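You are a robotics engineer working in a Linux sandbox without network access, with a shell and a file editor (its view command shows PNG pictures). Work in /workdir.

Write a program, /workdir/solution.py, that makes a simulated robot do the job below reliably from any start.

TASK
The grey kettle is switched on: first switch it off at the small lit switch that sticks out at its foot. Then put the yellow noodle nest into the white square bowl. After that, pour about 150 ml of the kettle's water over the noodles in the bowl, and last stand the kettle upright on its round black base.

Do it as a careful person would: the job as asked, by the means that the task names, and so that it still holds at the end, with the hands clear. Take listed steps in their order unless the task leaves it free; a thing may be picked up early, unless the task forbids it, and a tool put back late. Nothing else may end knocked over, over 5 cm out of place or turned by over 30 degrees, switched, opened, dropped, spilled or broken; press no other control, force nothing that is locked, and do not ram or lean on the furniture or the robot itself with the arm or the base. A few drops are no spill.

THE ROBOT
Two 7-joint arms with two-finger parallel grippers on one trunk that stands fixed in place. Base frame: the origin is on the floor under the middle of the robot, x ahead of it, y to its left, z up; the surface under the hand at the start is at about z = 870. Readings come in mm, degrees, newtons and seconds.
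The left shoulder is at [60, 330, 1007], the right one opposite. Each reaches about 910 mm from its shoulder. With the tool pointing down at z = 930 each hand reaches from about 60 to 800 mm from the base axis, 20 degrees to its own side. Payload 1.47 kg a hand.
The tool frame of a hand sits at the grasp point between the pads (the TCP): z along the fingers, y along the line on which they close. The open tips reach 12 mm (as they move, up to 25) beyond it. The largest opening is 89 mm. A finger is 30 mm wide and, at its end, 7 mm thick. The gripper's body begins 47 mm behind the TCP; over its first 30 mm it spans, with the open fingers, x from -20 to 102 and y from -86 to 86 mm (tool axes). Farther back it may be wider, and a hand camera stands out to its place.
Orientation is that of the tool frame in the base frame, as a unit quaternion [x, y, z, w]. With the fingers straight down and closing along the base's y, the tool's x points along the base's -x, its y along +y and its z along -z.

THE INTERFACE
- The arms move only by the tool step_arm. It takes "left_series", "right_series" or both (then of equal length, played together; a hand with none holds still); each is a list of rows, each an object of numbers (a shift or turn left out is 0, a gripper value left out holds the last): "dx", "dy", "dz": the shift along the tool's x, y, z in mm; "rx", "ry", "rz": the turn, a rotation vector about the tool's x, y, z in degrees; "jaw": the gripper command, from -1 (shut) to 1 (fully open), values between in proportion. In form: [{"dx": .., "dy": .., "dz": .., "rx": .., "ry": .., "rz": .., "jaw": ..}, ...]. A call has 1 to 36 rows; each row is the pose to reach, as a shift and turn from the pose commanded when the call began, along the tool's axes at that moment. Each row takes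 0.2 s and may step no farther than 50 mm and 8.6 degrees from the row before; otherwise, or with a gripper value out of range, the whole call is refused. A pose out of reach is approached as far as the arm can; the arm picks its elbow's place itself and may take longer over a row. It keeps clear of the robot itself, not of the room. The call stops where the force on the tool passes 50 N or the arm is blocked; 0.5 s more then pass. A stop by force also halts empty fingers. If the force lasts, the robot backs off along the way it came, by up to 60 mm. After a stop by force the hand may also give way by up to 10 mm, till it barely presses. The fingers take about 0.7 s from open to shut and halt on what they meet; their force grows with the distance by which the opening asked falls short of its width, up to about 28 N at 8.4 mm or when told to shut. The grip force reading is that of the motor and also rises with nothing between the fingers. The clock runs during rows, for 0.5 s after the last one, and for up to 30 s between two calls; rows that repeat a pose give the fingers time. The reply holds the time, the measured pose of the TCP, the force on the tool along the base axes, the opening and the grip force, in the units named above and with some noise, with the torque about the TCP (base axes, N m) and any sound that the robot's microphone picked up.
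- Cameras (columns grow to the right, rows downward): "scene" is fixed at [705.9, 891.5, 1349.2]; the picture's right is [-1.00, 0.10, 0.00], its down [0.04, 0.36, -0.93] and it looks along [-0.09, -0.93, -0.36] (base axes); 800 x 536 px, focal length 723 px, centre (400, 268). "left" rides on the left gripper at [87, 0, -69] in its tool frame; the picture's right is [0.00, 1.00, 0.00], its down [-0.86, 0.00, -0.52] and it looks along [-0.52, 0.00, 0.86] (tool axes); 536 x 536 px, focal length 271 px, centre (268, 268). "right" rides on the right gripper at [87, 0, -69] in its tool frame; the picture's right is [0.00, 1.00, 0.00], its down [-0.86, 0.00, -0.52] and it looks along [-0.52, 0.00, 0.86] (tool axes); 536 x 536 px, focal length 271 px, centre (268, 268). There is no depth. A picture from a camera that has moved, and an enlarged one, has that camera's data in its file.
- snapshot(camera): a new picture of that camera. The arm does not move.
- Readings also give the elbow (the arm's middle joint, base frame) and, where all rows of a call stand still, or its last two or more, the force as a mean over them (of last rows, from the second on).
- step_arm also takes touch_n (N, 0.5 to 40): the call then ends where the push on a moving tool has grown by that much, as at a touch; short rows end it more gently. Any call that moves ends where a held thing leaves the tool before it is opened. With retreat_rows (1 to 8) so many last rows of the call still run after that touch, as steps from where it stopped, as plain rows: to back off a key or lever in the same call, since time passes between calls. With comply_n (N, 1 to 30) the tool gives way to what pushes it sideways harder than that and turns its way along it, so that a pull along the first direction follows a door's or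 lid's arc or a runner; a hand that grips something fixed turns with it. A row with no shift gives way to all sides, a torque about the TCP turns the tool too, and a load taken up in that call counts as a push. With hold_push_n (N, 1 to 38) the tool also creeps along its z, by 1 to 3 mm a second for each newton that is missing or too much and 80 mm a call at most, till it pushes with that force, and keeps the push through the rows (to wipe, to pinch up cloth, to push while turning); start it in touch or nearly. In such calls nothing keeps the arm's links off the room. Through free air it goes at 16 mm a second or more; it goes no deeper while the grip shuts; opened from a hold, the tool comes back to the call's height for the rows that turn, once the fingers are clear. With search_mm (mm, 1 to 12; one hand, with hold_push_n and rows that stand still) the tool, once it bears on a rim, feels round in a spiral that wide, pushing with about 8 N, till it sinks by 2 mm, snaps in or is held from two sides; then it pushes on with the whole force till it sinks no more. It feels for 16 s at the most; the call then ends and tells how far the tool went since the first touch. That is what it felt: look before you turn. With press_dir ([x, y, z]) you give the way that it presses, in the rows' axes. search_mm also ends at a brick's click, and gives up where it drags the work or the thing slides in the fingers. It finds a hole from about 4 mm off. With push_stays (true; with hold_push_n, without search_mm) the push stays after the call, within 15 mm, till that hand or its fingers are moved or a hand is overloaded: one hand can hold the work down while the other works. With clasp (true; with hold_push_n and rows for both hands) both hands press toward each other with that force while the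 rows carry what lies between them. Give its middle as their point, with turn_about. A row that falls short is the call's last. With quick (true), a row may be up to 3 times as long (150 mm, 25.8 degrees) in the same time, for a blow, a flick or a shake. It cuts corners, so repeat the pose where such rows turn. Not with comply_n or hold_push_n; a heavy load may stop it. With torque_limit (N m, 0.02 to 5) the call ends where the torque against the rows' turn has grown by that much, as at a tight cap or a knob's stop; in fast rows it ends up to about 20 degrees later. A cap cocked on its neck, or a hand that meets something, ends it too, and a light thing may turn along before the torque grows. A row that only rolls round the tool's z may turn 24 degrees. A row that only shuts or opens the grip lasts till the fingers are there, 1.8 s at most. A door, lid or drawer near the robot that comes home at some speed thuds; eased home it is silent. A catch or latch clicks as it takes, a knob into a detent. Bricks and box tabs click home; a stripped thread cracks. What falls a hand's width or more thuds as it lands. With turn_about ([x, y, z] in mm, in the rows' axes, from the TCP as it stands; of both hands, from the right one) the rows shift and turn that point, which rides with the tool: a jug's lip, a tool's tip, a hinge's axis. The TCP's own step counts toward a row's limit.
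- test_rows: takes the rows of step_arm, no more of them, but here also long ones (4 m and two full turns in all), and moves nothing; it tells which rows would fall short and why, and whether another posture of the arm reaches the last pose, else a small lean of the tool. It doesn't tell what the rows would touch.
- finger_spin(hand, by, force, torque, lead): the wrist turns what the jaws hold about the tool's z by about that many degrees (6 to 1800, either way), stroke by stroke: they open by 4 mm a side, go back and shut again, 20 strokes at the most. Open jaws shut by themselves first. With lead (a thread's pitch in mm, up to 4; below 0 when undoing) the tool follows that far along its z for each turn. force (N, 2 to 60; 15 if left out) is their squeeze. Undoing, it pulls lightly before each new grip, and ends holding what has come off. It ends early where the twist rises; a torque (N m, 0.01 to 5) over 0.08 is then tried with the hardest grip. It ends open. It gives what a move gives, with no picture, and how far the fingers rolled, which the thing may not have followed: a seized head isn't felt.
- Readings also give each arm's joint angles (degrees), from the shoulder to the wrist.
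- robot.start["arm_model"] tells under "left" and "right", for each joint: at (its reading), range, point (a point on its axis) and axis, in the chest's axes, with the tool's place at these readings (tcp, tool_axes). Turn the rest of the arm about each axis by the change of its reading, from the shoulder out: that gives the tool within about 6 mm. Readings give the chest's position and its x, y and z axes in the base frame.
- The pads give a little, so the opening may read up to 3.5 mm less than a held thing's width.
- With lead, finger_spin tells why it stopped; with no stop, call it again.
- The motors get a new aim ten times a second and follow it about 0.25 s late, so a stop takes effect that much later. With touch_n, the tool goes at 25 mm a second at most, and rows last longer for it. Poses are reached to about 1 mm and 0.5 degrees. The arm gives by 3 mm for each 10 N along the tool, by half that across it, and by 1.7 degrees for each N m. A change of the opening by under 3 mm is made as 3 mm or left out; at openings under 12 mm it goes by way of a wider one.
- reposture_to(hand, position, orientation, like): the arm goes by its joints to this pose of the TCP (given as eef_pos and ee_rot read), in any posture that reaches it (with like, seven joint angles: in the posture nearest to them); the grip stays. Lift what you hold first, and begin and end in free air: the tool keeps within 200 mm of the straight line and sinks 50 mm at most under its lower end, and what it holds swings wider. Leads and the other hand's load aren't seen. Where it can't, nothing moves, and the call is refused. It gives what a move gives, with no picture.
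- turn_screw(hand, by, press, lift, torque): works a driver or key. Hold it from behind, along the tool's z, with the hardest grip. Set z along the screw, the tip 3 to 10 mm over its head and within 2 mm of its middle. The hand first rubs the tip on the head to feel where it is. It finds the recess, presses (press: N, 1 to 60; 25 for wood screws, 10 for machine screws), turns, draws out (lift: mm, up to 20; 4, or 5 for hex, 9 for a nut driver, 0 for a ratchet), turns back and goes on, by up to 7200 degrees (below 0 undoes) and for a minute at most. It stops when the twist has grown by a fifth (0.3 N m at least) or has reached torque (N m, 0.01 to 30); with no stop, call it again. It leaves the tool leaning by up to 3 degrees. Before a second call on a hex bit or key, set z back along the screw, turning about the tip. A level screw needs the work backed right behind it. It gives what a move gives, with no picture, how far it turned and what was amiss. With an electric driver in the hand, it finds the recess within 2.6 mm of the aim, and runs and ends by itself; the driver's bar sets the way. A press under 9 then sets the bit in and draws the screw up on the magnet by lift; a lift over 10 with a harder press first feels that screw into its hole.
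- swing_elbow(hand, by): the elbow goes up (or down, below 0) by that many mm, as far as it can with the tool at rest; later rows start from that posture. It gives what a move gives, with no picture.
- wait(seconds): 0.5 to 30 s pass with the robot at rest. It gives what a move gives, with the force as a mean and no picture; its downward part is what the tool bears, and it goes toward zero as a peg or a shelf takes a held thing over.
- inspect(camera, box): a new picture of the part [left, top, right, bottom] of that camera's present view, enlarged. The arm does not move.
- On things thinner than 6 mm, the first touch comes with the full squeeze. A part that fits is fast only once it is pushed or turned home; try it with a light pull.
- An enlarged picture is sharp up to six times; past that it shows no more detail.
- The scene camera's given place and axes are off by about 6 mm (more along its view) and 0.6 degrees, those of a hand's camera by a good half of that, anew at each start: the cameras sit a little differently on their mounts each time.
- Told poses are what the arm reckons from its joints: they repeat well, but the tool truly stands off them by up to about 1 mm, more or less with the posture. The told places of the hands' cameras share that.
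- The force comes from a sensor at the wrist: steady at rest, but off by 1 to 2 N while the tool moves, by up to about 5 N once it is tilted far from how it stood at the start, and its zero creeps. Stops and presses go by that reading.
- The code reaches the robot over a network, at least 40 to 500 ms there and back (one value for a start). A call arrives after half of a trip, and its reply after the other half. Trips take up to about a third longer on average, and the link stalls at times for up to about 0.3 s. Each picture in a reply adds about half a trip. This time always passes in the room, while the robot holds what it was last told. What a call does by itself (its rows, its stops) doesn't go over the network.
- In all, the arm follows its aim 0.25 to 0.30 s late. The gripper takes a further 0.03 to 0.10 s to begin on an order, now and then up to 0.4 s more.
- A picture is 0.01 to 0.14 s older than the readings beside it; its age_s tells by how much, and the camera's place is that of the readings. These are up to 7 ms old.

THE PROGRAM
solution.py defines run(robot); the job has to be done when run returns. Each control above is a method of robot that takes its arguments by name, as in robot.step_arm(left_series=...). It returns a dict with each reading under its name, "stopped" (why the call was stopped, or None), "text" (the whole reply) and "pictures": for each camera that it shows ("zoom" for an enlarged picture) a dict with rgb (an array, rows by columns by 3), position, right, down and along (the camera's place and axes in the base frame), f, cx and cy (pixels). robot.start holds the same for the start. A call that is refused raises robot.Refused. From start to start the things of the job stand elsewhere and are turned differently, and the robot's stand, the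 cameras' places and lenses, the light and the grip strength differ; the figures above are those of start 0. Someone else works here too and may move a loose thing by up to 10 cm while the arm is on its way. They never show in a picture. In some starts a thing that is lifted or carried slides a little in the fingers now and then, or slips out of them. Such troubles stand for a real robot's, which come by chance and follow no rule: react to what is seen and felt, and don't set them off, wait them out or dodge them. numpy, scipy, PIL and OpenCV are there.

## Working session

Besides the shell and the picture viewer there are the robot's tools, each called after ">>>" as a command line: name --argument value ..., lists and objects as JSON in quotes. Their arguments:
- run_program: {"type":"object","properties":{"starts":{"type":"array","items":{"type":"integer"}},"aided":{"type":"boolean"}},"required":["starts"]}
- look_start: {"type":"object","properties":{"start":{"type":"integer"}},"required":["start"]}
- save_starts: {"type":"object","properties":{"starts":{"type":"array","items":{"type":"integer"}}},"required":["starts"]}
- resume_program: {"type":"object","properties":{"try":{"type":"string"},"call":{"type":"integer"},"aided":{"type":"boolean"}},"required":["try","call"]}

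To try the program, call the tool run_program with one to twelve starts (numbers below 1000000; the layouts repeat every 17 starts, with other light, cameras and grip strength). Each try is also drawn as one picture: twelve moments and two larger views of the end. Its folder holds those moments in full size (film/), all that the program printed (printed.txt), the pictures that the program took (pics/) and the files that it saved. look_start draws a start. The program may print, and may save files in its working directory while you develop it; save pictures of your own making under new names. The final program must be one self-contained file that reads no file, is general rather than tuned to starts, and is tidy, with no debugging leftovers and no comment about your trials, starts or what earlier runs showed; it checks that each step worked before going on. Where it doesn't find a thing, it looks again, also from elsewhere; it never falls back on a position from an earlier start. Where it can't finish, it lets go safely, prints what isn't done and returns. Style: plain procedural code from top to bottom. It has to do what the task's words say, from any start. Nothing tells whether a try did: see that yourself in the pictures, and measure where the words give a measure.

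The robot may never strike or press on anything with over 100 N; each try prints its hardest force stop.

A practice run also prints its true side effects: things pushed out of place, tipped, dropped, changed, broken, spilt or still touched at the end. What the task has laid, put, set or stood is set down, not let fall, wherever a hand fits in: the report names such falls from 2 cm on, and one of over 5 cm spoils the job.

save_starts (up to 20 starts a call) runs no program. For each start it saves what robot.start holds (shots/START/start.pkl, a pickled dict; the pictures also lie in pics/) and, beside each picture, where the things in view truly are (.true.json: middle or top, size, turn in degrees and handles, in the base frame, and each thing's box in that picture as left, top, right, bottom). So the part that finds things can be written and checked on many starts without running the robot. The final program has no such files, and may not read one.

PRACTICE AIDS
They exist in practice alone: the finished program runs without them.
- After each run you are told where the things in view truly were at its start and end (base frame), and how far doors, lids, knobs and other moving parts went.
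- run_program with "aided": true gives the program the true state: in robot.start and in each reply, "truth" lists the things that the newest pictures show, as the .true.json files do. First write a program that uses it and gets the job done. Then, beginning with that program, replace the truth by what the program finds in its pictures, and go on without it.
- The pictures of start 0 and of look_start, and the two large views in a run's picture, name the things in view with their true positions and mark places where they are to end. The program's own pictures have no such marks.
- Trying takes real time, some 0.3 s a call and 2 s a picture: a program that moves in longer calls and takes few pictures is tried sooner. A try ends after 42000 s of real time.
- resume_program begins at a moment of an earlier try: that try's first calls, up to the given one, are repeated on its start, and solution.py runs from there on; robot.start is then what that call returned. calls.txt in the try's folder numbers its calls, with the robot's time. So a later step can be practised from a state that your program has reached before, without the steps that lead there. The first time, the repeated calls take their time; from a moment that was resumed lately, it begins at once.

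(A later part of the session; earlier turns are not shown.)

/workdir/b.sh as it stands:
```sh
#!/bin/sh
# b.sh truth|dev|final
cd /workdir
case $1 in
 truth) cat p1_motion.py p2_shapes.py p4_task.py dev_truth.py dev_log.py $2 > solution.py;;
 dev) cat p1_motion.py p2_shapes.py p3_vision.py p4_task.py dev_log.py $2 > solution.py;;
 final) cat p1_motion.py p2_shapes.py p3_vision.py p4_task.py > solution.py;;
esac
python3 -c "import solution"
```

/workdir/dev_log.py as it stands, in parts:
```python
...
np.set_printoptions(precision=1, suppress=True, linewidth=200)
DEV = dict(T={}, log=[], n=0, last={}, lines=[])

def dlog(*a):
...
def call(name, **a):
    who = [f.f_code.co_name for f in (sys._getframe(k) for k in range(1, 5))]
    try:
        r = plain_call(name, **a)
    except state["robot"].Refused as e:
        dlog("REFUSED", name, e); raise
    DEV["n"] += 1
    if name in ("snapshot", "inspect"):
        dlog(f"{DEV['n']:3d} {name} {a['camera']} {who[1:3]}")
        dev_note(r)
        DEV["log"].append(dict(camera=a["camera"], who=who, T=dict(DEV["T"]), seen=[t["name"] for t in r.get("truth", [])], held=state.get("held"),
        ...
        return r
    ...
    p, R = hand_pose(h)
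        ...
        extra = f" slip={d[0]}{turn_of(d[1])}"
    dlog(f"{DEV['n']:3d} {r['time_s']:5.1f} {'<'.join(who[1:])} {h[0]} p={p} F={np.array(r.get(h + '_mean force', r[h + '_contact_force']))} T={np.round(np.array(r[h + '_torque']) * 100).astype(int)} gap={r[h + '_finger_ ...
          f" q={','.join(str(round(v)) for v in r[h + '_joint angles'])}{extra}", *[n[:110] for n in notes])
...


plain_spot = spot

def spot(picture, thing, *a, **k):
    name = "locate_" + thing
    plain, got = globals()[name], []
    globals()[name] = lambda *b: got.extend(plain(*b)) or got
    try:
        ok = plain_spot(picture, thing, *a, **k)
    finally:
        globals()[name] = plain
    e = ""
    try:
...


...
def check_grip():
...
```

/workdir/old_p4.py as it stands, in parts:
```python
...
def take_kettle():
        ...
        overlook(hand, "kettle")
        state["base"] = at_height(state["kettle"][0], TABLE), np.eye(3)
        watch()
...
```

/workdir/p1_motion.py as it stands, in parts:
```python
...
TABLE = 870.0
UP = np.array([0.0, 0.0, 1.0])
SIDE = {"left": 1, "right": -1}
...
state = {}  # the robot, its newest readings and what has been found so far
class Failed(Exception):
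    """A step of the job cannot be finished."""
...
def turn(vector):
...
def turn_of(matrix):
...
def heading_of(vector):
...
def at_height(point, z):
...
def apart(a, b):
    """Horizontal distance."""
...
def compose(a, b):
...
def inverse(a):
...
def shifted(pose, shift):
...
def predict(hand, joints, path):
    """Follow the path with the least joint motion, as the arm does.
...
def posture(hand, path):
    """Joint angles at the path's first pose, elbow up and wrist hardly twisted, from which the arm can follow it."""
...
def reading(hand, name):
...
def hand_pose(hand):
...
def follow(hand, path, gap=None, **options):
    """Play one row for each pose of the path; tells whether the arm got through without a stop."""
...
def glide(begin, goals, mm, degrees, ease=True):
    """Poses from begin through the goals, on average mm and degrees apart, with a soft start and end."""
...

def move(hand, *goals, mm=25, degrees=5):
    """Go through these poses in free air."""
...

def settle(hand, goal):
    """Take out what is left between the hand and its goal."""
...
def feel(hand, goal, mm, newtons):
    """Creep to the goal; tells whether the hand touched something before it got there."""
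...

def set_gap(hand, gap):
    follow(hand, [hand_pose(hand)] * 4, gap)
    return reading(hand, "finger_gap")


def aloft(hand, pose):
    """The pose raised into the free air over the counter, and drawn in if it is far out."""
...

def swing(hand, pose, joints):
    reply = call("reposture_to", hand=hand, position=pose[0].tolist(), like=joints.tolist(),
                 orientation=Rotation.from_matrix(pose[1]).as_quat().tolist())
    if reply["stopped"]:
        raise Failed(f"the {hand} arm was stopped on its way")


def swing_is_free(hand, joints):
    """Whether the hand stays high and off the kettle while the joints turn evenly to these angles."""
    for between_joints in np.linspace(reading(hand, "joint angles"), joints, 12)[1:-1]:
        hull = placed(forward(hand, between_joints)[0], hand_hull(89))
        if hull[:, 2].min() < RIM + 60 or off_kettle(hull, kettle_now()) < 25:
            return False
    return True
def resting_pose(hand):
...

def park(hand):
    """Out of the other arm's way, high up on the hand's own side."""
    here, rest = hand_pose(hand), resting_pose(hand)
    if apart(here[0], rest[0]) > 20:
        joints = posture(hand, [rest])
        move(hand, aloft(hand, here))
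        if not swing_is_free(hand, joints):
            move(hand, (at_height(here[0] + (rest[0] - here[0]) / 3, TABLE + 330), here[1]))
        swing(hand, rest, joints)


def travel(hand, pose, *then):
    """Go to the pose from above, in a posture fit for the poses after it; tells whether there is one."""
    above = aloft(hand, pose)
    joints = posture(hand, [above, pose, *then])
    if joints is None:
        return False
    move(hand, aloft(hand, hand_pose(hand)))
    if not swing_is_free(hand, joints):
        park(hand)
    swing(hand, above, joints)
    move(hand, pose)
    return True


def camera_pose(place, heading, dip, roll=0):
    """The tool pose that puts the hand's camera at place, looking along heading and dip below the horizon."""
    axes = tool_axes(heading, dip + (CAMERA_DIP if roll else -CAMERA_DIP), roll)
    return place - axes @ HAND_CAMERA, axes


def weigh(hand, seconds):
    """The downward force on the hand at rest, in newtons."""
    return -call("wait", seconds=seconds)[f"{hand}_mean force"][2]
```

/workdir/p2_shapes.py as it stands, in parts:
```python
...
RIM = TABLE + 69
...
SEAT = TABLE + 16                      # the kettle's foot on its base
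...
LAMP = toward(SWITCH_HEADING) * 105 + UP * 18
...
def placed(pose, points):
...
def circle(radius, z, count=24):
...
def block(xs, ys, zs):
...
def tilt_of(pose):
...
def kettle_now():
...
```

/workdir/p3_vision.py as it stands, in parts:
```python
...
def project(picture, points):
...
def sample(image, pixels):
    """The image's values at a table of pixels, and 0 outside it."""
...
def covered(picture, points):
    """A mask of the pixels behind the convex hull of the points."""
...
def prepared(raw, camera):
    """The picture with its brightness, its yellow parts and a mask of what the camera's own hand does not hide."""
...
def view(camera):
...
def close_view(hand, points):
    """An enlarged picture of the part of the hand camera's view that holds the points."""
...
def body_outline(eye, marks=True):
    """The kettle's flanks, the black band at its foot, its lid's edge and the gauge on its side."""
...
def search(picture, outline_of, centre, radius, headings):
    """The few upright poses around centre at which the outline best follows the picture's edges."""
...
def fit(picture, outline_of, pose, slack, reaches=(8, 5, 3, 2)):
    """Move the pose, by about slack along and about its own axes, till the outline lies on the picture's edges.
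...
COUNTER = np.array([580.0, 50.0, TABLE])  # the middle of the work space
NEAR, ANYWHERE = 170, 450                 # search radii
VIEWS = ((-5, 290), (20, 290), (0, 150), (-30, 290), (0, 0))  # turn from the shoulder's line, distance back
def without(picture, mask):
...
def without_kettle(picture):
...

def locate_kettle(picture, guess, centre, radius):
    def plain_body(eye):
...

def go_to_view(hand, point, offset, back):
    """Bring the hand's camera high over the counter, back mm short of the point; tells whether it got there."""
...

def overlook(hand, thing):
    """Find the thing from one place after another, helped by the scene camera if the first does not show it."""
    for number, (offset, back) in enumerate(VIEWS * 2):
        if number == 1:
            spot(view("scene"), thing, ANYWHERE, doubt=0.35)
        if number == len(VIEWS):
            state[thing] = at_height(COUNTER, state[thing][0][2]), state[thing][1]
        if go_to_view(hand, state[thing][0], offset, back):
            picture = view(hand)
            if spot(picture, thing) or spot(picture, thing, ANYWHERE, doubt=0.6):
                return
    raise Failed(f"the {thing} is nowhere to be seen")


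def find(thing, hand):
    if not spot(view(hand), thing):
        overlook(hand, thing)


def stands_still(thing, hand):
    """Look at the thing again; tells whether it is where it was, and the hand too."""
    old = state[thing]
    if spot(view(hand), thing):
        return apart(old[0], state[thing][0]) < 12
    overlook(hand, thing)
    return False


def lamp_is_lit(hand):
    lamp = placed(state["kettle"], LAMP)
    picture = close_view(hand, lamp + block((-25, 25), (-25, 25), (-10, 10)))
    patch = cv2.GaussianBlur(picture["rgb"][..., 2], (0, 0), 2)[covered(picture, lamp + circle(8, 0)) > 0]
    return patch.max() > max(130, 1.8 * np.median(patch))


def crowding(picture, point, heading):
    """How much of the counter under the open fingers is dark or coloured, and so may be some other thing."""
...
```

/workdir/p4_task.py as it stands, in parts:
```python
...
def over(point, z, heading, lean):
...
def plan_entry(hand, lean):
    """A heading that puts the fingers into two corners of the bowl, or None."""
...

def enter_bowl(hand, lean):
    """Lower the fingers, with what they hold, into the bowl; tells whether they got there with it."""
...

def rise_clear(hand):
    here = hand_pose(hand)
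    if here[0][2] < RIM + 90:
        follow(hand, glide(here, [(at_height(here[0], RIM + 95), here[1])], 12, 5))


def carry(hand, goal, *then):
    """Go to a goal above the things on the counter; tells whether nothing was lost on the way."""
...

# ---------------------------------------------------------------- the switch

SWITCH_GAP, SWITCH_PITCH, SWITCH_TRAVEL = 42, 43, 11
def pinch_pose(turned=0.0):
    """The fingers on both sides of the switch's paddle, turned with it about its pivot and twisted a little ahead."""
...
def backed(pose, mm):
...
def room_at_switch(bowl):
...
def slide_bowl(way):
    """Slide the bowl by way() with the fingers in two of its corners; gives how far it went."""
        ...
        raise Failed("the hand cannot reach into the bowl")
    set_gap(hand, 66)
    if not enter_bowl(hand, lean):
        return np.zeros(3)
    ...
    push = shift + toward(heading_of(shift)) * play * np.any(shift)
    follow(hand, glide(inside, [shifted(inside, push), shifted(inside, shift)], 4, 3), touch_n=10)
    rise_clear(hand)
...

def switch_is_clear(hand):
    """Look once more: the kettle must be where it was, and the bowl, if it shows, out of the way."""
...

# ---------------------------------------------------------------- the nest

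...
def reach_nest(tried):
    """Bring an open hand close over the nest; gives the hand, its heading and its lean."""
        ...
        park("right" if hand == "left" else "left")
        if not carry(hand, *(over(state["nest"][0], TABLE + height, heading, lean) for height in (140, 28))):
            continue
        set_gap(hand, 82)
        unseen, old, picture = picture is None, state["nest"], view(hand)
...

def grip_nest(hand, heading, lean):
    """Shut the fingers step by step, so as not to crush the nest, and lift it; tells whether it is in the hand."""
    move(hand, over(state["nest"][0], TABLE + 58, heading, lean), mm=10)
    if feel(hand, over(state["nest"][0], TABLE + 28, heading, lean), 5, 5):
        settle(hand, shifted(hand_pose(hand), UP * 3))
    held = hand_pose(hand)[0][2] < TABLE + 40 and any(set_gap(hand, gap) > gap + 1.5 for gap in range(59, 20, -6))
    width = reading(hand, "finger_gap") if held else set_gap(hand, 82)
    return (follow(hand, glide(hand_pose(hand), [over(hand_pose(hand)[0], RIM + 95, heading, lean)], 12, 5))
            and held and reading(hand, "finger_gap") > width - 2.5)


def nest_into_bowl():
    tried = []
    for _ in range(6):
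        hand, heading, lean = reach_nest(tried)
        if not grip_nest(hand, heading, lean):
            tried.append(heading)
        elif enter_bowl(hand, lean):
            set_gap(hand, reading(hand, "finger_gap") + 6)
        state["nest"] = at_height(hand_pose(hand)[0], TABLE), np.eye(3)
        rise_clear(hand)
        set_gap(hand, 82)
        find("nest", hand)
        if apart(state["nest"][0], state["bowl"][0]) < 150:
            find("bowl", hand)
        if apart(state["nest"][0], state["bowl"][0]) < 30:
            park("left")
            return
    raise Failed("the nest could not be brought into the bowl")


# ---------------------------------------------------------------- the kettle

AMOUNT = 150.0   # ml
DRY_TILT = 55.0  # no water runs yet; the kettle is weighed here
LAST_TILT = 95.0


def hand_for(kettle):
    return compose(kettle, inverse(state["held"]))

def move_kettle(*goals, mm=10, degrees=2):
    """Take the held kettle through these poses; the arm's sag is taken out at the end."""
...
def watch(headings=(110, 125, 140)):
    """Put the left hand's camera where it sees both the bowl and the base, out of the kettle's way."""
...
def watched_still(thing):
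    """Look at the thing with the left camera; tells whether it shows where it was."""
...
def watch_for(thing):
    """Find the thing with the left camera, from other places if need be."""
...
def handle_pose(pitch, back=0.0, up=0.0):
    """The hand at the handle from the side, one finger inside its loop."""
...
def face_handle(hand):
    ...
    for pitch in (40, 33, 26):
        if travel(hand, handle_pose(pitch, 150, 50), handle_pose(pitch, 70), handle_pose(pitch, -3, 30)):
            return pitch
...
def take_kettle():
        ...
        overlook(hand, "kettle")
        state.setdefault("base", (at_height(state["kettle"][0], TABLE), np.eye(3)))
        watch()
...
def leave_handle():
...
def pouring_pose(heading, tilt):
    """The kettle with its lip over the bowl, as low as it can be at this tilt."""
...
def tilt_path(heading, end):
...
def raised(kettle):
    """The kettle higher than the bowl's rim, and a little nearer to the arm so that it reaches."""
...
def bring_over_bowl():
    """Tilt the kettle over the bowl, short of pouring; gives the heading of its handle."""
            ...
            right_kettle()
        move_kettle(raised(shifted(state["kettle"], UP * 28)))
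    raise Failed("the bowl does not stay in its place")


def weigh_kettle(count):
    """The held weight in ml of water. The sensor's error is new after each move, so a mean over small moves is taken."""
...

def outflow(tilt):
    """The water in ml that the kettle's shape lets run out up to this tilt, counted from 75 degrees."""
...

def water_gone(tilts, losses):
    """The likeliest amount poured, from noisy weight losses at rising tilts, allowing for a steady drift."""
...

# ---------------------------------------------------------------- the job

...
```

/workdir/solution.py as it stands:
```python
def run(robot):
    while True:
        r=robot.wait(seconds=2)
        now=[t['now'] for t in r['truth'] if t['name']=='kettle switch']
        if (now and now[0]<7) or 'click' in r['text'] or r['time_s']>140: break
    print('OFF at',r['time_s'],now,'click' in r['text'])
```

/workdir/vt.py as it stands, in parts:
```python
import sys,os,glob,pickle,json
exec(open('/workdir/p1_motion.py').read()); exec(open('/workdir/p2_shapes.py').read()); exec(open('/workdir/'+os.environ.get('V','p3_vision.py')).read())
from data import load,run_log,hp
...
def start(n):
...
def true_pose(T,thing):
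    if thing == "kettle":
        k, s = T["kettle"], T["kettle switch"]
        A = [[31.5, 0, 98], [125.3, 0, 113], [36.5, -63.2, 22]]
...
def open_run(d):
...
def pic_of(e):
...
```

```bash
cd /workdir
python3 - <<'EOF'
s=open('p1_motion.py').read()
i=s.index("def move(hand"); j=s.index("def settle")
s=s[:i]+'''def move(hand, *goals, mm=25, degrees=5, gap=None):
    """Go through these poses in free air."""
    here = hand_pose(hand)
    if all(np.linalg.norm(goal[0] - here[0]) < 1.5 and np.linalg.norm(turn_of(here[1].T @ goal[1])) < 1 for goal in goals):
        return
    if not follow(hand, glide(here, goals, mm, degrees), gap):
        raise Failed(f"the {hand} arm was stopped on its way")


'''+s[j:]
i=s.index("def swing(hand"); j=s.index("def swing_is_free")
s=s[:i]+'''def swing(hand, pose, joints):
    """Go to the pose by the joints; tells whether the robot found a way."""
    try:
        reply = call("reposture_to", hand=hand, position=pose[0].tolist(), like=joints.tolist(),
                     orientation=Rotation.from_matrix(pose[1]).as_quat().tolist())
    except state["robot"].Refused:
        return False
    if reply["stopped"]:
        raise Failed(f"the {hand} arm was stopped on its way")
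    return True


'''+s[j:]
i=s.index("def park(hand"); j=s.index("def camera_pose")
s=s[:i]+'''def park(hand):
    """Out of the other arm's way, high up on the hand's own side."""
    here, rest = hand_pose(hand), resting_pose(hand)
    if apart(here[0], rest[0]) > 20:
        joints = posture(hand, [rest])
        move(hand, aloft(hand, here))
        if not swing_is_free(hand, joints) or not swing(hand, rest, joints):
            move(hand, (at_height(here[0] + (rest[0] - here[0]) / 2, TABLE + 330), here[1]))
            swing(hand, rest, joints)


def travel(hand, pose, *then, gap=None):
    """Go to the pose from above, in a posture fit for the poses after it; tells whether there is one."""
    above = aloft(hand, pose)
    joints = posture(hand, [above, pose, *then])
    if joints is None:
        return False
    move(hand, aloft(hand, hand_pose(hand)))
    if not swing_is_free(hand, joints) or not swing(hand, above, joints):
        park(hand)
        if not swing(hand, above, joints):
            return False
    move(hand, pose, gap=gap)
    return True


def hover(hand, pose, *then, gap=None):
    """Go to a pose higher than the bowl: straight if it is near, else from above; tells whether it is in reach."""
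    here = hand_pose(hand)
    if (apart(here[0], pose[0]) > 120 or np.linalg.norm(turn_of(here[1].T @ pose[1])) > 45
            or predict(hand, reading(hand, "joint angles"), [pose, *then]) is None):
        return travel(hand, pose, *then, gap=gap)
    move(hand, (at_height(here[0], max(here[0][2], pose[0][2] - 30)), here[1]), pose, mm=18, gap=gap)
    return True


def is_holding(hand):
    return reading(hand, "grasp_force") > 2


'''+s[j:]
s=s.replace('''def set_gap(hand, gap):
    follow(hand, [hand_pose(hand)] * 4, gap)
''','''def set_gap(hand, gap):
    if abs(reading(hand, "finger_gap") - gap) > 1:
        follow(hand, [hand_pose(hand)] * 4, gap)
''')
open('p1_motion.py','w').write(s)

s=open('p3_vision.py').read()
i=s.index("def locate_kettle"); j=s.index("def go_to_view")
s=s[:i]+'''def guesses(picture, thing, centre, radius):
    """Rough poses of the thing that the picture suggests around centre."""
    def plain_body(eye):
        return body_outline(eye, marks=False)

    if thing == "kettle":
        bodies = [fit(picture, plain_body, pose, [10, 10, 4, 0, 0, 0])[0]
                  for pose in search(picture, plain_body, centre, radius, [0])]
        return [search(picture, kettle_outline, body[0], 0, range(0, 360, 3))[0] for body in bodies]
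    if thing == "bowl":
        return search(picture, bowl_outline, centre, radius, range(0, 90, 9))
    return search(picture, base_outline if thing == "base" else nest_outline, centre, radius, [0])


def match(picture, thing, guess):
    """The thing's pose near the guess, the share of it that is in view, and how well it matches."""
    if thing == "kettle":
        return fit(picture, kettle_outline, guess, [10, 10, 4, 1, 1, 5])
    if thing == "bowl":
        return fit(picture, bowl_outline, guess, [10, 10, 1, 0, 0, 8])
    if thing == "base":
        return fit(picture, base_outline, guess, [10, 10, 0, 0, 0, 0])
    pose, seen, _ = fit(picture, nest_outline, guess, [10, 10, 2, 0, 0, 0], (12, 8, 8))
    inner, outer = (covered(picture, placed(pose, np.vstack([circle(r, 8), circle(r, 20)]))) * picture["open"]
                    for r in (27, 45))
    filled = np.sum(inner * picture["yellow"]) / (inner.sum() + 1)
    return pose, seen, filled * min(1, 1.8 * inner.sum() / (np.sum(outer * picture["yellow"]) + 1))


def spot(picture, thing, radius=NEAR, doubt=0.5):
    """Note where the thing stands, if the picture shows it; a weaker match will do where it stood before."""
    if thing == "nest":
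        picture = dict(picture, light=-cv2.GaussianBlur(picture["yellow"], (0, 0), 1))
    elif thing != "kettle":
        picture = without(without_kettle(picture) if "held" in state else picture, picture["yellow"])
    old = state[thing]
    found = [match(picture, thing, old)]
    if found[0][1] < 0.4 or found[0][2] < (0.62 if thing == "kettle" else 0.8):
        centre = at_height(COUNTER if radius == ANYWHERE else old[0], old[0][2])
        found += [match(picture, thing, guess) for guess in guesses(picture, thing, centre, radius)]
    pose, seen, quality = max(found, key=lambda item: (item[2] - 0.3) * np.sqrt(item[1]) if item[1] > 0.35 else -1)
    if seen <= 0.35 or quality < doubt - 0.12 * (apart(pose[0], old[0]) < 6):
        return False
    state[thing] = at_height(pose[0], old[0][2]), turn(UP * heading_of(pose[1][:, 0]))
    return True


def survey():
    """Measure the hand cameras' mounts by the fingers that they see, and find the things roughly."""
    pictures = state["robot"].start["pictures"]
    for hand in SIDE:
        tool = hand_pose(hand)
        picture = prepared(pictures[hand], None)
        fingers, _, quality = fit(picture, finger_outline, tool, [8, 8, 8, 0, 0, 0], (20, 12, 6, 3, 2))
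        if quality > 0.3:
            state["mount"][hand] = compose(inverse(fingers), tool)
    picture = prepared(pictures["scene"], "scene")
    for thing, z in (("kettle", SEAT), ("bowl", TABLE), ("nest", TABLE)):
        state[thing] = at_height(COUNTER, z), np.eye(3)
        spot(picture, thing, ANYWHERE, doubt=0.35)


'''+s[j:]
i=s.index("def overlook"); j=s.index("def crowding")
s=s[:i]+'''def overlook(hand, thing):
    """Find the thing from one place after another, helped by the scene camera; gives the picture that shows it."""
    for number, (offset, back) in enumerate(VIEWS * 2):
        if number == 1:
            park("right" if hand == "left" else "left")
            spot(view("scene"), thing, ANYWHERE, doubt=0.35)
        if number == len(VIEWS):
            state[thing] = at_height(COUNTER, state[thing][0][2]), state[thing][1]
        if go_to_view(hand, state[thing][0], offset, back):
            picture = view(hand)
            if spot(picture, thing) or spot(picture, thing, ANYWHERE, doubt=0.6):
                return picture
    raise Failed(f"the {thing} is nowhere to be seen")


def find(thing, hand, picture=None):
    if not spot(picture or view(hand), thing):
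        overlook(hand, thing)


def stands_still(thing, hand):
    """Look at the thing again; tells whether it is where it was, and the hand too."""
    old = state[thing]
    if spot(view(hand), thing):
        return apart(old[0], state[thing][0]) < 12
    overlook(hand, thing)
    return False


def lamp_is_lit(picture):
    patch = picture["rgb"][covered(picture, placed(state["kettle"], LAMP + circle(8, 0))) > 0, 2]
    return np.percentile(patch, 97) > max(130, 1.8 * np.median(patch))


'''+s[j:]
s+='''

def water_in_bowl():
    picture = close_view("left", placed(state["bowl"], circle(70, 69)))
    return None
'''
open('p3_vision.py','w').write(s)

s=open('p4_task.py').read()
i=s.index("def enter_bowl"); j=s.index("def rise_clear")
s=s[:i]+'''def enter_bowl(hand, lean, gap=None):
    """Lower the fingers, with what they hold, into the bowl; tells whether they got there."""
    for _ in range(5):
        heading = plan_entry(hand, lean)
        if heading is None or not hover(hand, *(over(state["bowl"][0], z, heading, lean) for z in (RIM + 95, TABLE + 33)), gap=gap):
            return False
        if not stands_still("bowl", hand):
            continue
        move(hand, over(state["bowl"][0], RIM + 42, heading, lean), mm=14, gap=gap)
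        if not stands_still("bowl", hand):
            continue
        move(hand, over(state["bowl"][0], RIM + 30, heading, lean), mm=8)
        feel(hand, over(state["bowl"][0], TABLE + 35, heading, lean), 5, 3)
        if hand_pose(hand)[0][2] < TABLE + 48:
            return True
        rise_clear(hand)
        find("bowl", hand)
    return False


'''+s[j:]
i=s.index("def carry("); j=s.index("# ---------------------------------------------------------------- the switch")
s=s[:i]+s[j:]
s=s.replace('''        follow(hand, glide(here, [(at_height(here[0], RIM + 95), here[1])], 12, 5))''','''        move(hand, (at_height(here[0], RIM + 95), here[1]), mm=16)''')
s=s.replace('''    set_gap(hand, 66)
    if not enter_bowl(hand, lean):''','''    if not enter_bowl(hand, lean, gap=66):''')
s=s.replace("shifted(inside, shift)], 4, 3), touch_n=10)","shifted(inside, shift)], 5, 3, ease=False), touch_n=10)")
i=s.index("def switch_is_clear"); j=s.index("# ---------------------------------------------------------------- the nest")
s=s[:i]+'''def switch_is_clear(picture):
    """Whether the picture shows the kettle where it was, and no bowl in the hand's way."""
    old = state["kettle"]
    spot(picture, "bowl", doubt=0.65)
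    return spot(picture, "kettle") and apart(old[0], state["kettle"][0]) < 12 and room_at_switch(state["bowl"]) > 4


def facing_switch():
    return shifted(backed(pinch_pose(), 115), UP * 40)


def flip_switch(hand):
    """Pinch the paddle and twist it up; lifting it alone would tip the kettle."""
    move(hand, backed(pinch_pose(), 75), mm=18, gap=SWITCH_GAP)
    picture = view(hand)
    if switch_is_clear(picture) and lamp_is_lit(picture):
        feel(hand, backed(pinch_pose(), 50), 5, 5)
        if not feel(hand, pinch_pose(), 5, 4) and set_gap(hand, 0) > 20:
            offset = compose(hand_pose(hand), inverse(pinch_pose()))
            follow(hand, [compose(offset, pinch_pose(turned)) for turned in np.linspace(1, SWITCH_TRAVEL, 10)])
        set_gap(hand, SWITCH_GAP)
    move(hand, backed(hand_pose(hand), 50), facing_switch(), mm=15)


def switch_off():
    hand, slid = "right", np.zeros(3)
    find("bowl", hand, overlook(hand, "kettle"))
    for _ in range(10):
        if room_at_switch(state["bowl"]) < 7:
            slid += slide_bowl(way_from_switch)
            continue
        if not hover(hand, facing_switch(), pinch_pose(), pinch_pose(SWITCH_TRAVEL), gap=SWITCH_GAP):
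            raise Failed("the switch is out of reach")
        picture = view(hand)
        if not switch_is_clear(picture):
            find("bowl", hand, overlook(hand, "kettle"))
        elif lamp_is_lit(picture):
            flip_switch(hand)
        else:
            break
    else:
        raise Failed("the kettle's lamp stays lit")
    for _ in range(3):
        if np.linalg.norm(slid) > 10:
            slid += slide_bowl(lambda: -slid)


'''+s[j:]
s=s.replace('''        if not carry(hand, *(over(state["nest"][0], TABLE + height, heading, lean) for height in (140, 28))):
            continue
        set_gap(hand, 82)''','''        if not hover(hand, *(over(state["nest"][0], TABLE + height, heading, lean) for height in (140, 28)), gap=82):
            continue
        set_gap(hand, 82)''')
i=s.index("def grip_nest"); j=s.index("# ---------------------------------------------------------------- the kettle")
s=s[:i]+'''def grip_nest(hand, heading, lean):
    """Shut the fingers step by step, so as not to crush the nest; tells whether they hold it."""
    move(hand, over(state["nest"][0], TABLE + 58, heading, lean), mm=10)
    if feel(hand, over(state["nest"][0], TABLE + 28, heading, lean), 5, 5):
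        settle(hand, shifted(hand_pose(hand), UP * 6))
    return hand_pose(hand)[0][2] < TABLE + 42 and any(set_gap(hand, gap) > gap + 1.5 for gap in range(59, 20, -6))


def bring_nest(hand, lean):
    """Set the gripped nest into the bowl, or else back where it lay. A nest that slips out stops the arm."""
    taken = hand_pose(hand)
    try:
        rise_clear(hand)
        if is_holding(hand) and enter_bowl(hand, lean):
            return
    except Failed:
        pass
    if is_holding(hand):
        rise_clear(hand)
        if not hover(hand, shifted(taken, UP * 110), taken):
            raise Failed("the nest can be set down neither in the bowl nor where it lay")
        feel(hand, taken, 5, 3)


def nest_into_bowl():
    tried = []
    for _ in range(6):
        hand, heading, lean = reach_nest(tried)
        if grip_nest(hand, heading, lean):
            bring_nest(hand, lean)
        else:
            tried.append(heading)
        set_gap(hand, reading(hand, "finger_gap") + 6)
        state["nest"] = at_height(hand_pose(hand)[0], TABLE), np.eye(3)
        rise_clear(hand)
        set_gap(hand, 82)
        find("nest", hand)
        if apart(state["nest"][0], state["bowl"][0]) < 150:
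            find("bowl", hand)
        if apart(state["nest"][0], state["bowl"][0]) < 30:
            park("left")
            return
    raise Failed("the nest could not be brought into the bowl")


'''+s[j:]
s=s.replace('''        state.setdefault("base", (at_height(state["kettle"][0], TABLE), np.eye(3)))''','''        state["base"] = at_height(state["kettle"][0], TABLE), np.eye(3)''')
s=s.replace('''handle_pose(pitch, -3, 30)):''','''handle_pose(pitch, -3, 30), gap=46):''')
s=s.replace('''        move_kettle(raised(shifted(state["kettle"], UP * 28)))
    raise Failed("the bowl does not stay in its place")''','''        move_kettle(raised(shifted(state["kettle"], UP * 28)))
        watch_for("bowl")
        watch()
    raise Failed("the bowl does not stay in its place")''')
i=s.index("def weigh_kettle"); j=s.index("def outflow")
s=s[:i]+s[j:]
i=s.index("def water_gone"); j=s.index("# ---------------------------------------------------------------- the job")
s=s[:i]+'''def water_gone(tilts, weights):
    """The likeliest amount poured, from noisy weights in ml at rising tilts, allowing for a steady drift."""
    noise, drift_spread = 20.0, 3.0
    tilts, onsets = np.array(tilts), np.arange(DRY_TILT + 5, LAST_TILT, 0.25)
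    gone = np.maximum(0, outflow(tilts) - outflow(onsets)[:, None])
    rest, lean = weights + gone, tilts - tilts.mean()
    rest -= rest.mean(axis=1, keepdims=True)
    cost = np.sum(rest ** 2, axis=1) - (rest @ lean) ** 2 / (lean @ lean + (noise / drift_spread) ** 2)
    odds = np.exp((cost.min() - cost) / (2 * noise ** 2))
    return odds @ gone[:, -1] / odds.sum()


def pour():
    heading = bring_over_bowl()
    tilts, weights = [], []
    water_in_bowl()
    for tilt in np.arange(DRY_TILT + 1, LAST_TILT):
        follow("right", [hand_for(pouring_pose(heading, tilt))] * 2)
        weights.append(weigh("right", 1) * 1000 / 9.81)
        tilts.append(tilt_of(kettle_now()))
        gone = water_gone(tilts, weights)
        if tilt > 68:
            water_in_bowl()
        dlog("DEV", tilt, round(tilts[-1], 1), round(weights[-1]), round(gone))
        if gone > AMOUNT - 15:
            break
    call("wait", seconds=2)
    water_in_bowl()
    move_kettle(*tilt_path(heading, DRY_TILT), degrees=3)
    check_grip()
    move_kettle(*tilt_path(heading, 0))
    water_in_bowl()


def set_kettle_down():
    """Line the kettle up just over its base, lower it till the base bears it, and let go."""
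    axes = turn(UP * heading_of(state["kettle"][1][:, 0]))
    watch_for("base")
    move_kettle(raised((at_height(state["base"][0], SEAT + 28), axes)))
    for height in (28, 14, 14, 14, 14):
        check_grip()
        if not watched_still("base"):
            move_kettle(raised(kettle_now()))
            watch_for("base")
            move_kettle(raised((at_height(state["base"][0], SEAT + 28), axes)))
        miss = compose(inverse((at_height(state["base"][0], SEAT + 14), axes)), kettle_now())
        if np.linalg.norm(miss[0]) < 3 and tilt_of(miss) < 2:
            break
        move_kettle((at_height(state["base"][0], SEAT + height), axes), mm=5)
    feel("right", hand_for((at_height(state["base"][0], SEAT - 12), axes)), 2, 9)
    leave_handle()


def return_kettle():
    for attempt in range(3):
        if attempt:
            take_kettle()
        set_kettle_down()
        state["kettle"] = at_height(state["base"][0], SEAT), turn(UP * heading_of(state["kettle"][1][:, 0]))
        if spot(view("left"), "kettle") and apart(state["kettle"][0], state["base"][0]) < 9:
            return
    raise Failed("the kettle does not sit in its base")


'''+s[j:]
open('p4_task.py','w').write(s)

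s=open('dev_log.py').read()
i=s.index("def spot("); j=s.index("    e = \"\"")
s=s[:i]+'''def spot(picture, thing, *a, **k):
    global match
    plain, got = match, []
    match = lambda *b: got.append(plain(*b)) or got[-1]
    try:
        ok = plain_spot(picture, thing, *a, **k)
    finally:
        match = plain
'''+s[j:]
s=s.replace('''dlog(f"{DEV['n']:3d} {r['time_s']:5.1f} {''','''dlog(f"{DEV['n']:3d} {r['time_s']:5.1f} [{time.time() - T0:.0f}] {''').replace("DEV = dict(","T0 = time.time()\nDEV = dict(")
open('dev_log.py','w').write(s)
EOF
./b.sh dev; sed -n '/^def slide_bowl/,/^def switch_is_clear/p;/^def reach_nest/,/^def grip_nest/p' p4_task.py
```

```text
def slide_bowl(way):
    """Slide the bowl by way() with the fingers in two of its corners; gives how far it went."""
    hand, play = "right", 5
    lean = next((lean for lean in LEANS if plan_entry(hand, lean) is not None), None)
    if lean is None:
        raise Failed("the hand cannot reach into the bowl")
    if not enter_bowl(hand, lean, gap=66):
        return np.zeros(3)
    before, shift, inside = state["bowl"][0], way(), shifted(hand_pose(hand), UP * 3)
    push = shift + toward(heading_of(shift)) * play * np.any(shift)
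    follow(hand, glide(inside, [shifted(inside, push), shifted(inside, shift)], 5, 3, ease=False), touch_n=10)
    rise_clear(hand)
    state["bowl"] = shifted(state["bowl"], shift)
    find("bowl", hand)
    return state["bowl"][0] - before


def switch_is_clear(picture):
def reach_nest(tried):
    """Bring an open hand close over the nest; gives the hand, its heading and its lean."""
    picture = None
    for _ in range(6):
        hand, heading, lean = plan_pick(tried, picture)
        park("right" if hand == "left" else "left")
        if not hover(hand, *(over(state["nest"][0], TABLE + height, heading, lean) for height in (140, 28)), gap=82):
            continue
        set_gap(hand, 82)
        unseen, old, picture = picture is None, state["nest"], view(hand)
        if not spot(picture, "nest"):
            overlook(hand, "nest")
            picture = None
        elif not unseen and apart(old[0], state["nest"][0]) < 12:
            move(hand, over(state["nest"][0], TABLE + 70, heading, lean))
            if stands_still("nest", hand):
                return hand, heading, lean
            move(hand, aloft(hand, hand_pose(hand)))
            picture = None
    raise Failed("the hand cannot get to the nest")


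def grip_nest(hand, heading, lean):
```

```bash
cd /workdir && python3 - <<'EOF'
s=open('p3_vision.py').read()
i=s.index("def lamp_is_lit"); j=s.index("def crowding")
s=s[:i]+'''def lamp_is_lit(picture):
    """Whether the switch bears a bright dot with dark all round it."""
    points = LAMP + block((-5, 5), (-5, 5), (-3, 3))[:, None] + np.vstack([np.zeros(3), circle(7, 0, 12)])
    light = sample(picture["light"], project(picture, placed(state["kettle"], points)))
    return (light[:, 0] - light[:, 1:].max(axis=1)).max() > 0.6


'''+s[j:]
open('p3_vision.py','w').write(s)
s=open('p4_task.py').read()
s=s.replace('''        feel(hand, backed(pinch_pose(), 50), 5, 5)
        if not feel(hand, pinch_pose(), 5, 4) and set_gap(hand, 0) > 20:''','''        if follow(hand, glide(hand_pose(hand), [backed(pinch_pose(), 50), pinch_pose()], 5, 3, ease=False),
                  touch_n=4) and set_gap(hand, 0) > 20:''')
open('p4_task.py','w').write(s)
EOF
cat > t6.py <<'EOF'
exec(open('vt.py').read().replace("exec(open('/workdir/'+os.environ.get('V','p3_vision.py')).read())","exec(open('p3_vision.py').read().replace('.max() > 0.6','.max()'))"))
on=[];off=[]
for d in sorted(glob.glob('runs/01[2-9]*')):
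    try: L=open_run(d)
    except Exception as e: continue
    for e in L:
        if e['camera']!='right' or e['held'] is not None or not ({'flip_switch','lamp_is_lit','overlook','switch_is_clear'}&set(e['who'])): continue
        pic=pic_of(e); state['kettle']=true_pose(e['T'],'kettle')
        if 'zoom' not in e['file'] and not spot(pic,'kettle'): continue
        (on if e['T']['kettle switch']['now']>7 else off).append(round(float(lamp_is_lit(pic)),2))
print(sorted(on)); print(sorted(off))
EOF
sed -i 's/^LOC=.*$//' vt.py; python3 t6.py
```

```text
[0.99, 1.33, 1.43, 1.44, 1.44, 1.47, 1.47, 1.49, 1.49, 1.5, 1.5, 1.5, 1.51, 1.51, 1.51, 1.51, 1.51, 1.52, 1.52, 1.52, 1.53, 1.54, 1.54, 1.55, 1.55, 1.55, 1.56, 1.58, 1.58, 1.58, 1.59, 1.59, 1.59, 1.59, 1.6, 1.6, 1.61, 1.61, 1.62, 1.62, 1.62, 1.62, 1.63, 1.66, 1.67, 1.69]
[-0.01, 0.01, 0.01, 0.01, 0.01, 0.01, 0.01, 0.01, 0.01, 0.01, 0.01, 0.02, 0.02, 0.02, 0.02, 0.02, 0.02, 0.02, 0.02, 0.02, 0.02, 0.02, 0.02, 0.02, 0.02, 0.03, 0.03, 0.04, 0.04, 0.06, 0.07, 0.12]
```

```bash
cd /workdir; ls; cat b.sh; wc -l p*.py dev_log.py; cat p1_motion.py
```

```text
b.sh
d.sh
data.py
dev.txt
dev_log.py
dev_truth.py
dims.py
e1.py
e2.py
e3.py
e4.py
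e5.py
emu.py
kin.py
lay.py
lib.py
log.pkl
mock.py
mont.py
old_p3.py
old_p4.py
ortho.py
ov.py
p1_motion.py
p2_shapes.py
p3_vision.py
p4_task.py
pics
runs
scan.py
shots
solution.py
start0
summ.py
t.py
t1.py
t2.py
t3.py
t4.py
t5.py
t6.py
t7.py
t8.py
t9.py
v_core.py
vol.py
vt.py
x1.py
x2.py
x3.py
x4.py
#!/bin/sh
# b.sh truth|dev|final
cd /workdir
case $1 in
 truth) cat p1_motion.py p2_shapes.py p4_task.py dev_truth.py dev_log.py $2 > solution.py;;
 dev) cat p1_motion.py p2_shapes.py p3_vision.py p4_task.py dev_log.py $2 > solution.py;;
 final) cat p1_motion.py p2_shapes.py p3_vision.py p4_task.py > solution.py;;
esac
python3 -c "import solution"
  289 p1_motion.py
   76 p2_shapes.py
  378 p3_vision.py
  476 p4_task.py
  122 dev_log.py
 1341 total
"""Switch the kettle off, put the noodle nest into the bowl, pour 150 ml over it, put the kettle back.

Lengths are in mm and angles in degrees, in the robot's base frame unless a comment says otherwise.
A pose is a pair (position, rotation matrix).
"""
import cv2
import numpy as np
from scipy.optimize import least_squares
from scipy.spatial.transform import Rotation

TABLE = 870.0
UP = np.array([0.0, 0.0, 1.0])
SIDE = {"left": 1, "right": -1}
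HAND_CAMERA = np.array([87.0, 0.0, -69.0])  # in the tool frame
CAMERA_DIP = 31.2                           # between the camera's axis and the fingers

state = {}  # the robot, its newest readings and what has been found so far


class Failed(Exception):
    """A step of the job cannot be finished."""


# ---------------------------------------------------------------- geometry

def turn(vector):
    return cv2.Rodrigues(np.radians(np.asarray(vector, float)))[0]


def turn_of(matrix):
    return np.degrees(Rotation.from_matrix(matrix).as_rotvec())


def toward(heading):
    return np.array([np.cos(np.radians(heading)), np.sin(np.radians(heading)), 0.0])


def heading_of(vector):
    return np.degrees(np.arctan2(vector[1], vector[0]))


def at_height(point, z):
    return np.array([point[0], point[1], z], float)


def apart(a, b):
    """Horizontal distance."""
    return float(np.hypot(a[0] - b[0], a[1] - b[1]))


def tool_axes(heading, pitch, roll=0.0):
    """Fingers along heading, pitch below the horizon; the camera is on top at roll 0."""
    return turn(UP * heading) @ turn([0, 90 + pitch, 0]) @ turn(UP * (180 + roll))


def compose(a, b):
    return a[0] + a[1] @ b[0], a[1] @ b[1]


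def inverse(a):
    return -a[1].T @ a[0], a[1].T


def shifted(pose, shift):
    return pose[0] + shift, pose[1]


def between(a, b, share):
    return a[0] + (b[0] - a[0]) * share, a[1] @ turn(turn_of(a[1].T @ b[1]) * share)


# ---------------------------------------------------------------- arm model

def shoulder(hand):
    return np.array(state["model"][hand]["point"][0]) + state["chest"]


def forward(hand, joints):
    """Tool pose, Jacobian and joint places for these joint angles."""
    model = state["model"][hand]
    link, places, axes = (state["chest"], np.eye(3)), [], []
    for point, axis, angle, zero in zip(model["point"], model["axis"], joints, model["at"]):
        point, axis = np.array(point), np.array(axis)
        places.append(link[0] + link[1] @ point)
        axes.append(link[1] @ axis)
        spin = turn(axis * (angle - zero))
        link = compose(link, (point - spin @ point, spin))
    tool = compose(link, (np.array(model["tcp"]), np.array(model["tool_axes"]).T))
    jacobian = np.r_[np.cross(axes, tool[0] - np.array(places)).T / 300, np.array(axes).T]
    return tool, jacobian, np.array(places)


def predict(hand, joints, path):
    """Follow the path with the least joint motion, as the arm does.

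    Gives the last joint angles, or None if the arm is stretched out, nears a joint's end or comes low.
    """
    limits = np.array(state["model"][hand]["range"])
    joints = np.array(joints, float)
    for goal in path:
        begin = forward(hand, joints)[0]
        count = int(np.linalg.norm(goal[0] - begin[0]) / 30 + np.linalg.norm(turn_of(begin[1].T @ goal[1])) / 5) + 1
        for step in range(1, count + 1):
            aim = between(begin, goal, step / count)
            for _ in range(20):
                tool, jacobian, places = forward(hand, joints)
                error = np.r_[(aim[0] - tool[0]) / 300, np.radians(turn_of(aim[1] @ tool[1].T))]
                if np.abs(error).max() < 1e-3:
                    break
                joints += np.degrees(jacobian.T @ np.linalg.solve(jacobian @ jacobian.T + 3e-4 * np.eye(6), error))
            if np.abs(error).max() > 5e-3 or places[3, 2] < TABLE + 190 or places[4, 2] < TABLE + 130:
                return None
        if np.any(joints < limits[:, 0] + 5) or np.any(joints > limits[:, 1] - 5) or joints[3] < 30:
            return None
    return joints


def posture(hand, path):
    """Joint angles at the path's first pose, elbow up and wrist hardly twisted, from which the arm can follow it."""
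    limits = np.array(state["model"][hand]["range"]) + np.outer([10, 10, 10, 8, 10, 10, 30], [1, -1])
    place, axes = path[0]
    swing = -SIDE[hand] * heading_of(place - axes[:, 2] * 200 - shoulder(hand))
    plain = np.array([swing, 15, 0, 105, 0, 45, 0], float)
    care = np.array([0.02, 0.001, 0.04, 0.001, 0.03, 0.001, 0.001])

    def error(joints):
        tool = forward(hand, joints)[0]
        return np.r_[tool[0] - place, 4 * turn_of(tool[1] @ axes.T), care * (joints - plain)]

    found = []
    for spin in (0, -130, 130):
        first = np.clip(plain + spin * np.eye(7)[6], limits[:, 0] + 1, limits[:, 1] - 1)
        fit = least_squares(error, first, bounds=limits.T, xtol=1e-4, max_nfev=40)
        if np.linalg.norm(fit.fun[:6]) < 1 and predict(hand, fit.x, path) is not None:
            found.append((fit.cost, fit.x))
    return min(found, key=lambda item: item[0])[1] if found else None


# ---------------------------------------------------------------- moving

def call(name, **arguments):
    reply = getattr(state["robot"], name)(**arguments)
    if "left_eef_pos" in reply:
        state["readings"] = reply
    return reply


def reading(hand, name):
    return state["readings"][f"{hand}_{name}"]


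def hand_pose(hand):
    return np.array(reading(hand, "eef_pos"), float), Rotation.from_quat(reading(hand, "ee_rot")).as_matrix()


def follow(hand, path, gap=None, **options):
    """Play one row for each pose of the path; tells whether the arm got through without a stop."""
    for first in range(0, len(path), 36):
        back, rows = inverse(hand_pose(hand)), []
        for pose in path[first:first + 36]:
            shift, spin = compose(back, pose)
            rows.append(dict(zip(("dx", "dy", "dz", "rx", "ry", "rz"), map(float, np.r_[shift, turn_of(spin)]))))
            if gap is not None:
                rows[-1]["jaw"] = float(np.clip(gap / 44.5 - 1, -1, 1))
        if call("step_arm", **{f"{hand}_series": rows}, **options)["stopped"]:
            return False
    return True


def glide(begin, goals, mm, degrees, ease=True):
    """Poses from begin through the goals, on average mm and degrees apart, with a soft start and end."""
    poses = [begin] + list(goals)
    rows = [max(np.linalg.norm(b[0] - a[0]) / mm, np.linalg.norm(turn_of(a[1].T @ b[1])) / degrees, 1e-6)
            for a, b in zip(poses, poses[1:])]
    marks = np.r_[0, np.cumsum(rows)]
    shares = np.linspace(0, 1, int(np.ceil(marks[-1] - 0.01)) + 1)[1:]
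    if ease:
        shares = shares * shares * (3 - 2 * shares)
    legs = np.interp(shares * marks[-1], marks, np.arange(len(poses)))
    return [between(poses[min(int(leg), len(rows) - 1)], poses[min(int(leg), len(rows) - 1) + 1],
                    leg - min(int(leg), len(rows) - 1)) for leg in legs]


def move(hand, *goals, mm=25, degrees=5, gap=None):
    """Go through these poses in free air."""
    here = hand_pose(hand)
    if all(np.linalg.norm(goal[0] - here[0]) < 1.5 and np.linalg.norm(turn_of(here[1].T @ goal[1])) < 1 for goal in goals):
        return
    if not follow(hand, glide(here, goals, mm, degrees), gap):
        raise Failed(f"the {hand} arm was stopped on its way")


def settle(hand, goal):
    """Take out what is left between the hand and its goal."""
    follow(hand, glide(hand_pose(hand), [goal], 10, 3) + [goal])


def feel(hand, goal, mm, newtons):
    """Creep to the goal; tells whether the hand touched something before it got there."""
    return not follow(hand, glide(hand_pose(hand), [goal], mm, 3, ease=False), touch_n=newtons)


def set_gap(hand, gap):
    if abs(reading(hand, "finger_gap") - gap) > 1:
        follow(hand, [hand_pose(hand)] * 4, gap)
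    return reading(hand, "finger_gap")


def aloft(hand, pose):
    """The pose raised into the free air over the counter, and drawn in if it is far out."""
    rise, line = max(0, TABLE + 240 - pose[0][2]), pose[0] - shoulder(hand)
    return shifted(pose, UP * rise - toward(heading_of(line)) * rise * np.interp(np.hypot(*line[:2]), [400, 600], [0, 0.5]))


def swing(hand, pose, joints):
    """Go to the pose by the joints; tells whether the robot found a way."""
    try:
        reply = call("reposture_to", hand=hand, position=pose[0].tolist(), like=joints.tolist(),
                     orientation=Rotation.from_matrix(pose[1]).as_quat().tolist())
    except state["robot"].Refused:
        return False
    if reply["stopped"]:
        raise Failed(f"the {hand} arm was stopped on its way")
    return True


def swing_is_free(hand, joints):
    """Whether the hand stays high and off the kettle while the joints turn evenly to these angles."""
    for between_joints in np.linspace(reading(hand, "joint angles"), joints, 12)[1:-1]:
        hull = placed(forward(hand, between_joints)[0], hand_hull(89))
        if hull[:, 2].min() < RIM + 60 or off_kettle(hull, kettle_now()) < 25:
            return False
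    return True


def resting_pose(hand):
    return np.array([400, 370 * SIDE[hand], TABLE + 300]), tool_axes(-5 * SIDE[hand], 65)


def park(hand):
    """Out of the other arm's way, high up on the hand's own side."""
    here, rest = hand_pose(hand), resting_pose(hand)
    if apart(here[0], rest[0]) > 20:
        joints = posture(hand, [rest])
        move(hand, aloft(hand, here))
        if not swing_is_free(hand, joints) or not swing(hand, rest, joints):
            move(hand, (at_height(here[0] + (rest[0] - here[0]) / 2, TABLE + 330), here[1]))
            swing(hand, rest, joints)


def travel(hand, pose, *then, gap=None):
    """Go to the pose from above, in a posture fit for the poses after it; tells whether there is one."""
    above = aloft(hand, pose)
    joints = posture(hand, [above, pose, *then])
    if joints is None:
        return False
    move(hand, aloft(hand, hand_pose(hand)))
    if not swing_is_free(hand, joints) or not swing(hand, above, joints):
        park(hand)
        if not swing(hand, above, joints):
            return False
    move(hand, pose, gap=gap)
    return True


def hover(hand, pose, *then, gap=None):
    """Go to a pose higher than the bowl: straight if it is near, else from above; tells whether it is in reach."""
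    here = hand_pose(hand)
    if (apart(here[0], pose[0]) > 120 or np.linalg.norm(turn_of(here[1].T @ pose[1])) > 45
            or predict(hand, reading(hand, "joint angles"), [pose, *then]) is None):
        return travel(hand, pose, *then, gap=gap)
    move(hand, (at_height(here[0], max(here[0][2], pose[0][2] - 30)), here[1]), pose, mm=18, gap=gap)
    return True


def is_holding(hand):
    return reading(hand, "grasp_force") > 2


def camera_pose(place, heading, dip, roll=0):
    """The tool pose that puts the hand's camera at place, looking along heading and dip below the horizon."""
    axes = tool_axes(heading, dip + (CAMERA_DIP if roll else -CAMERA_DIP), roll)
    return place - axes @ HAND_CAMERA, axes


def weigh(hand, seconds):
    """The downward force on the hand at rest, in newtons."""
    return -call("wait", seconds=seconds)[f"{hand}_mean force"][2]
```

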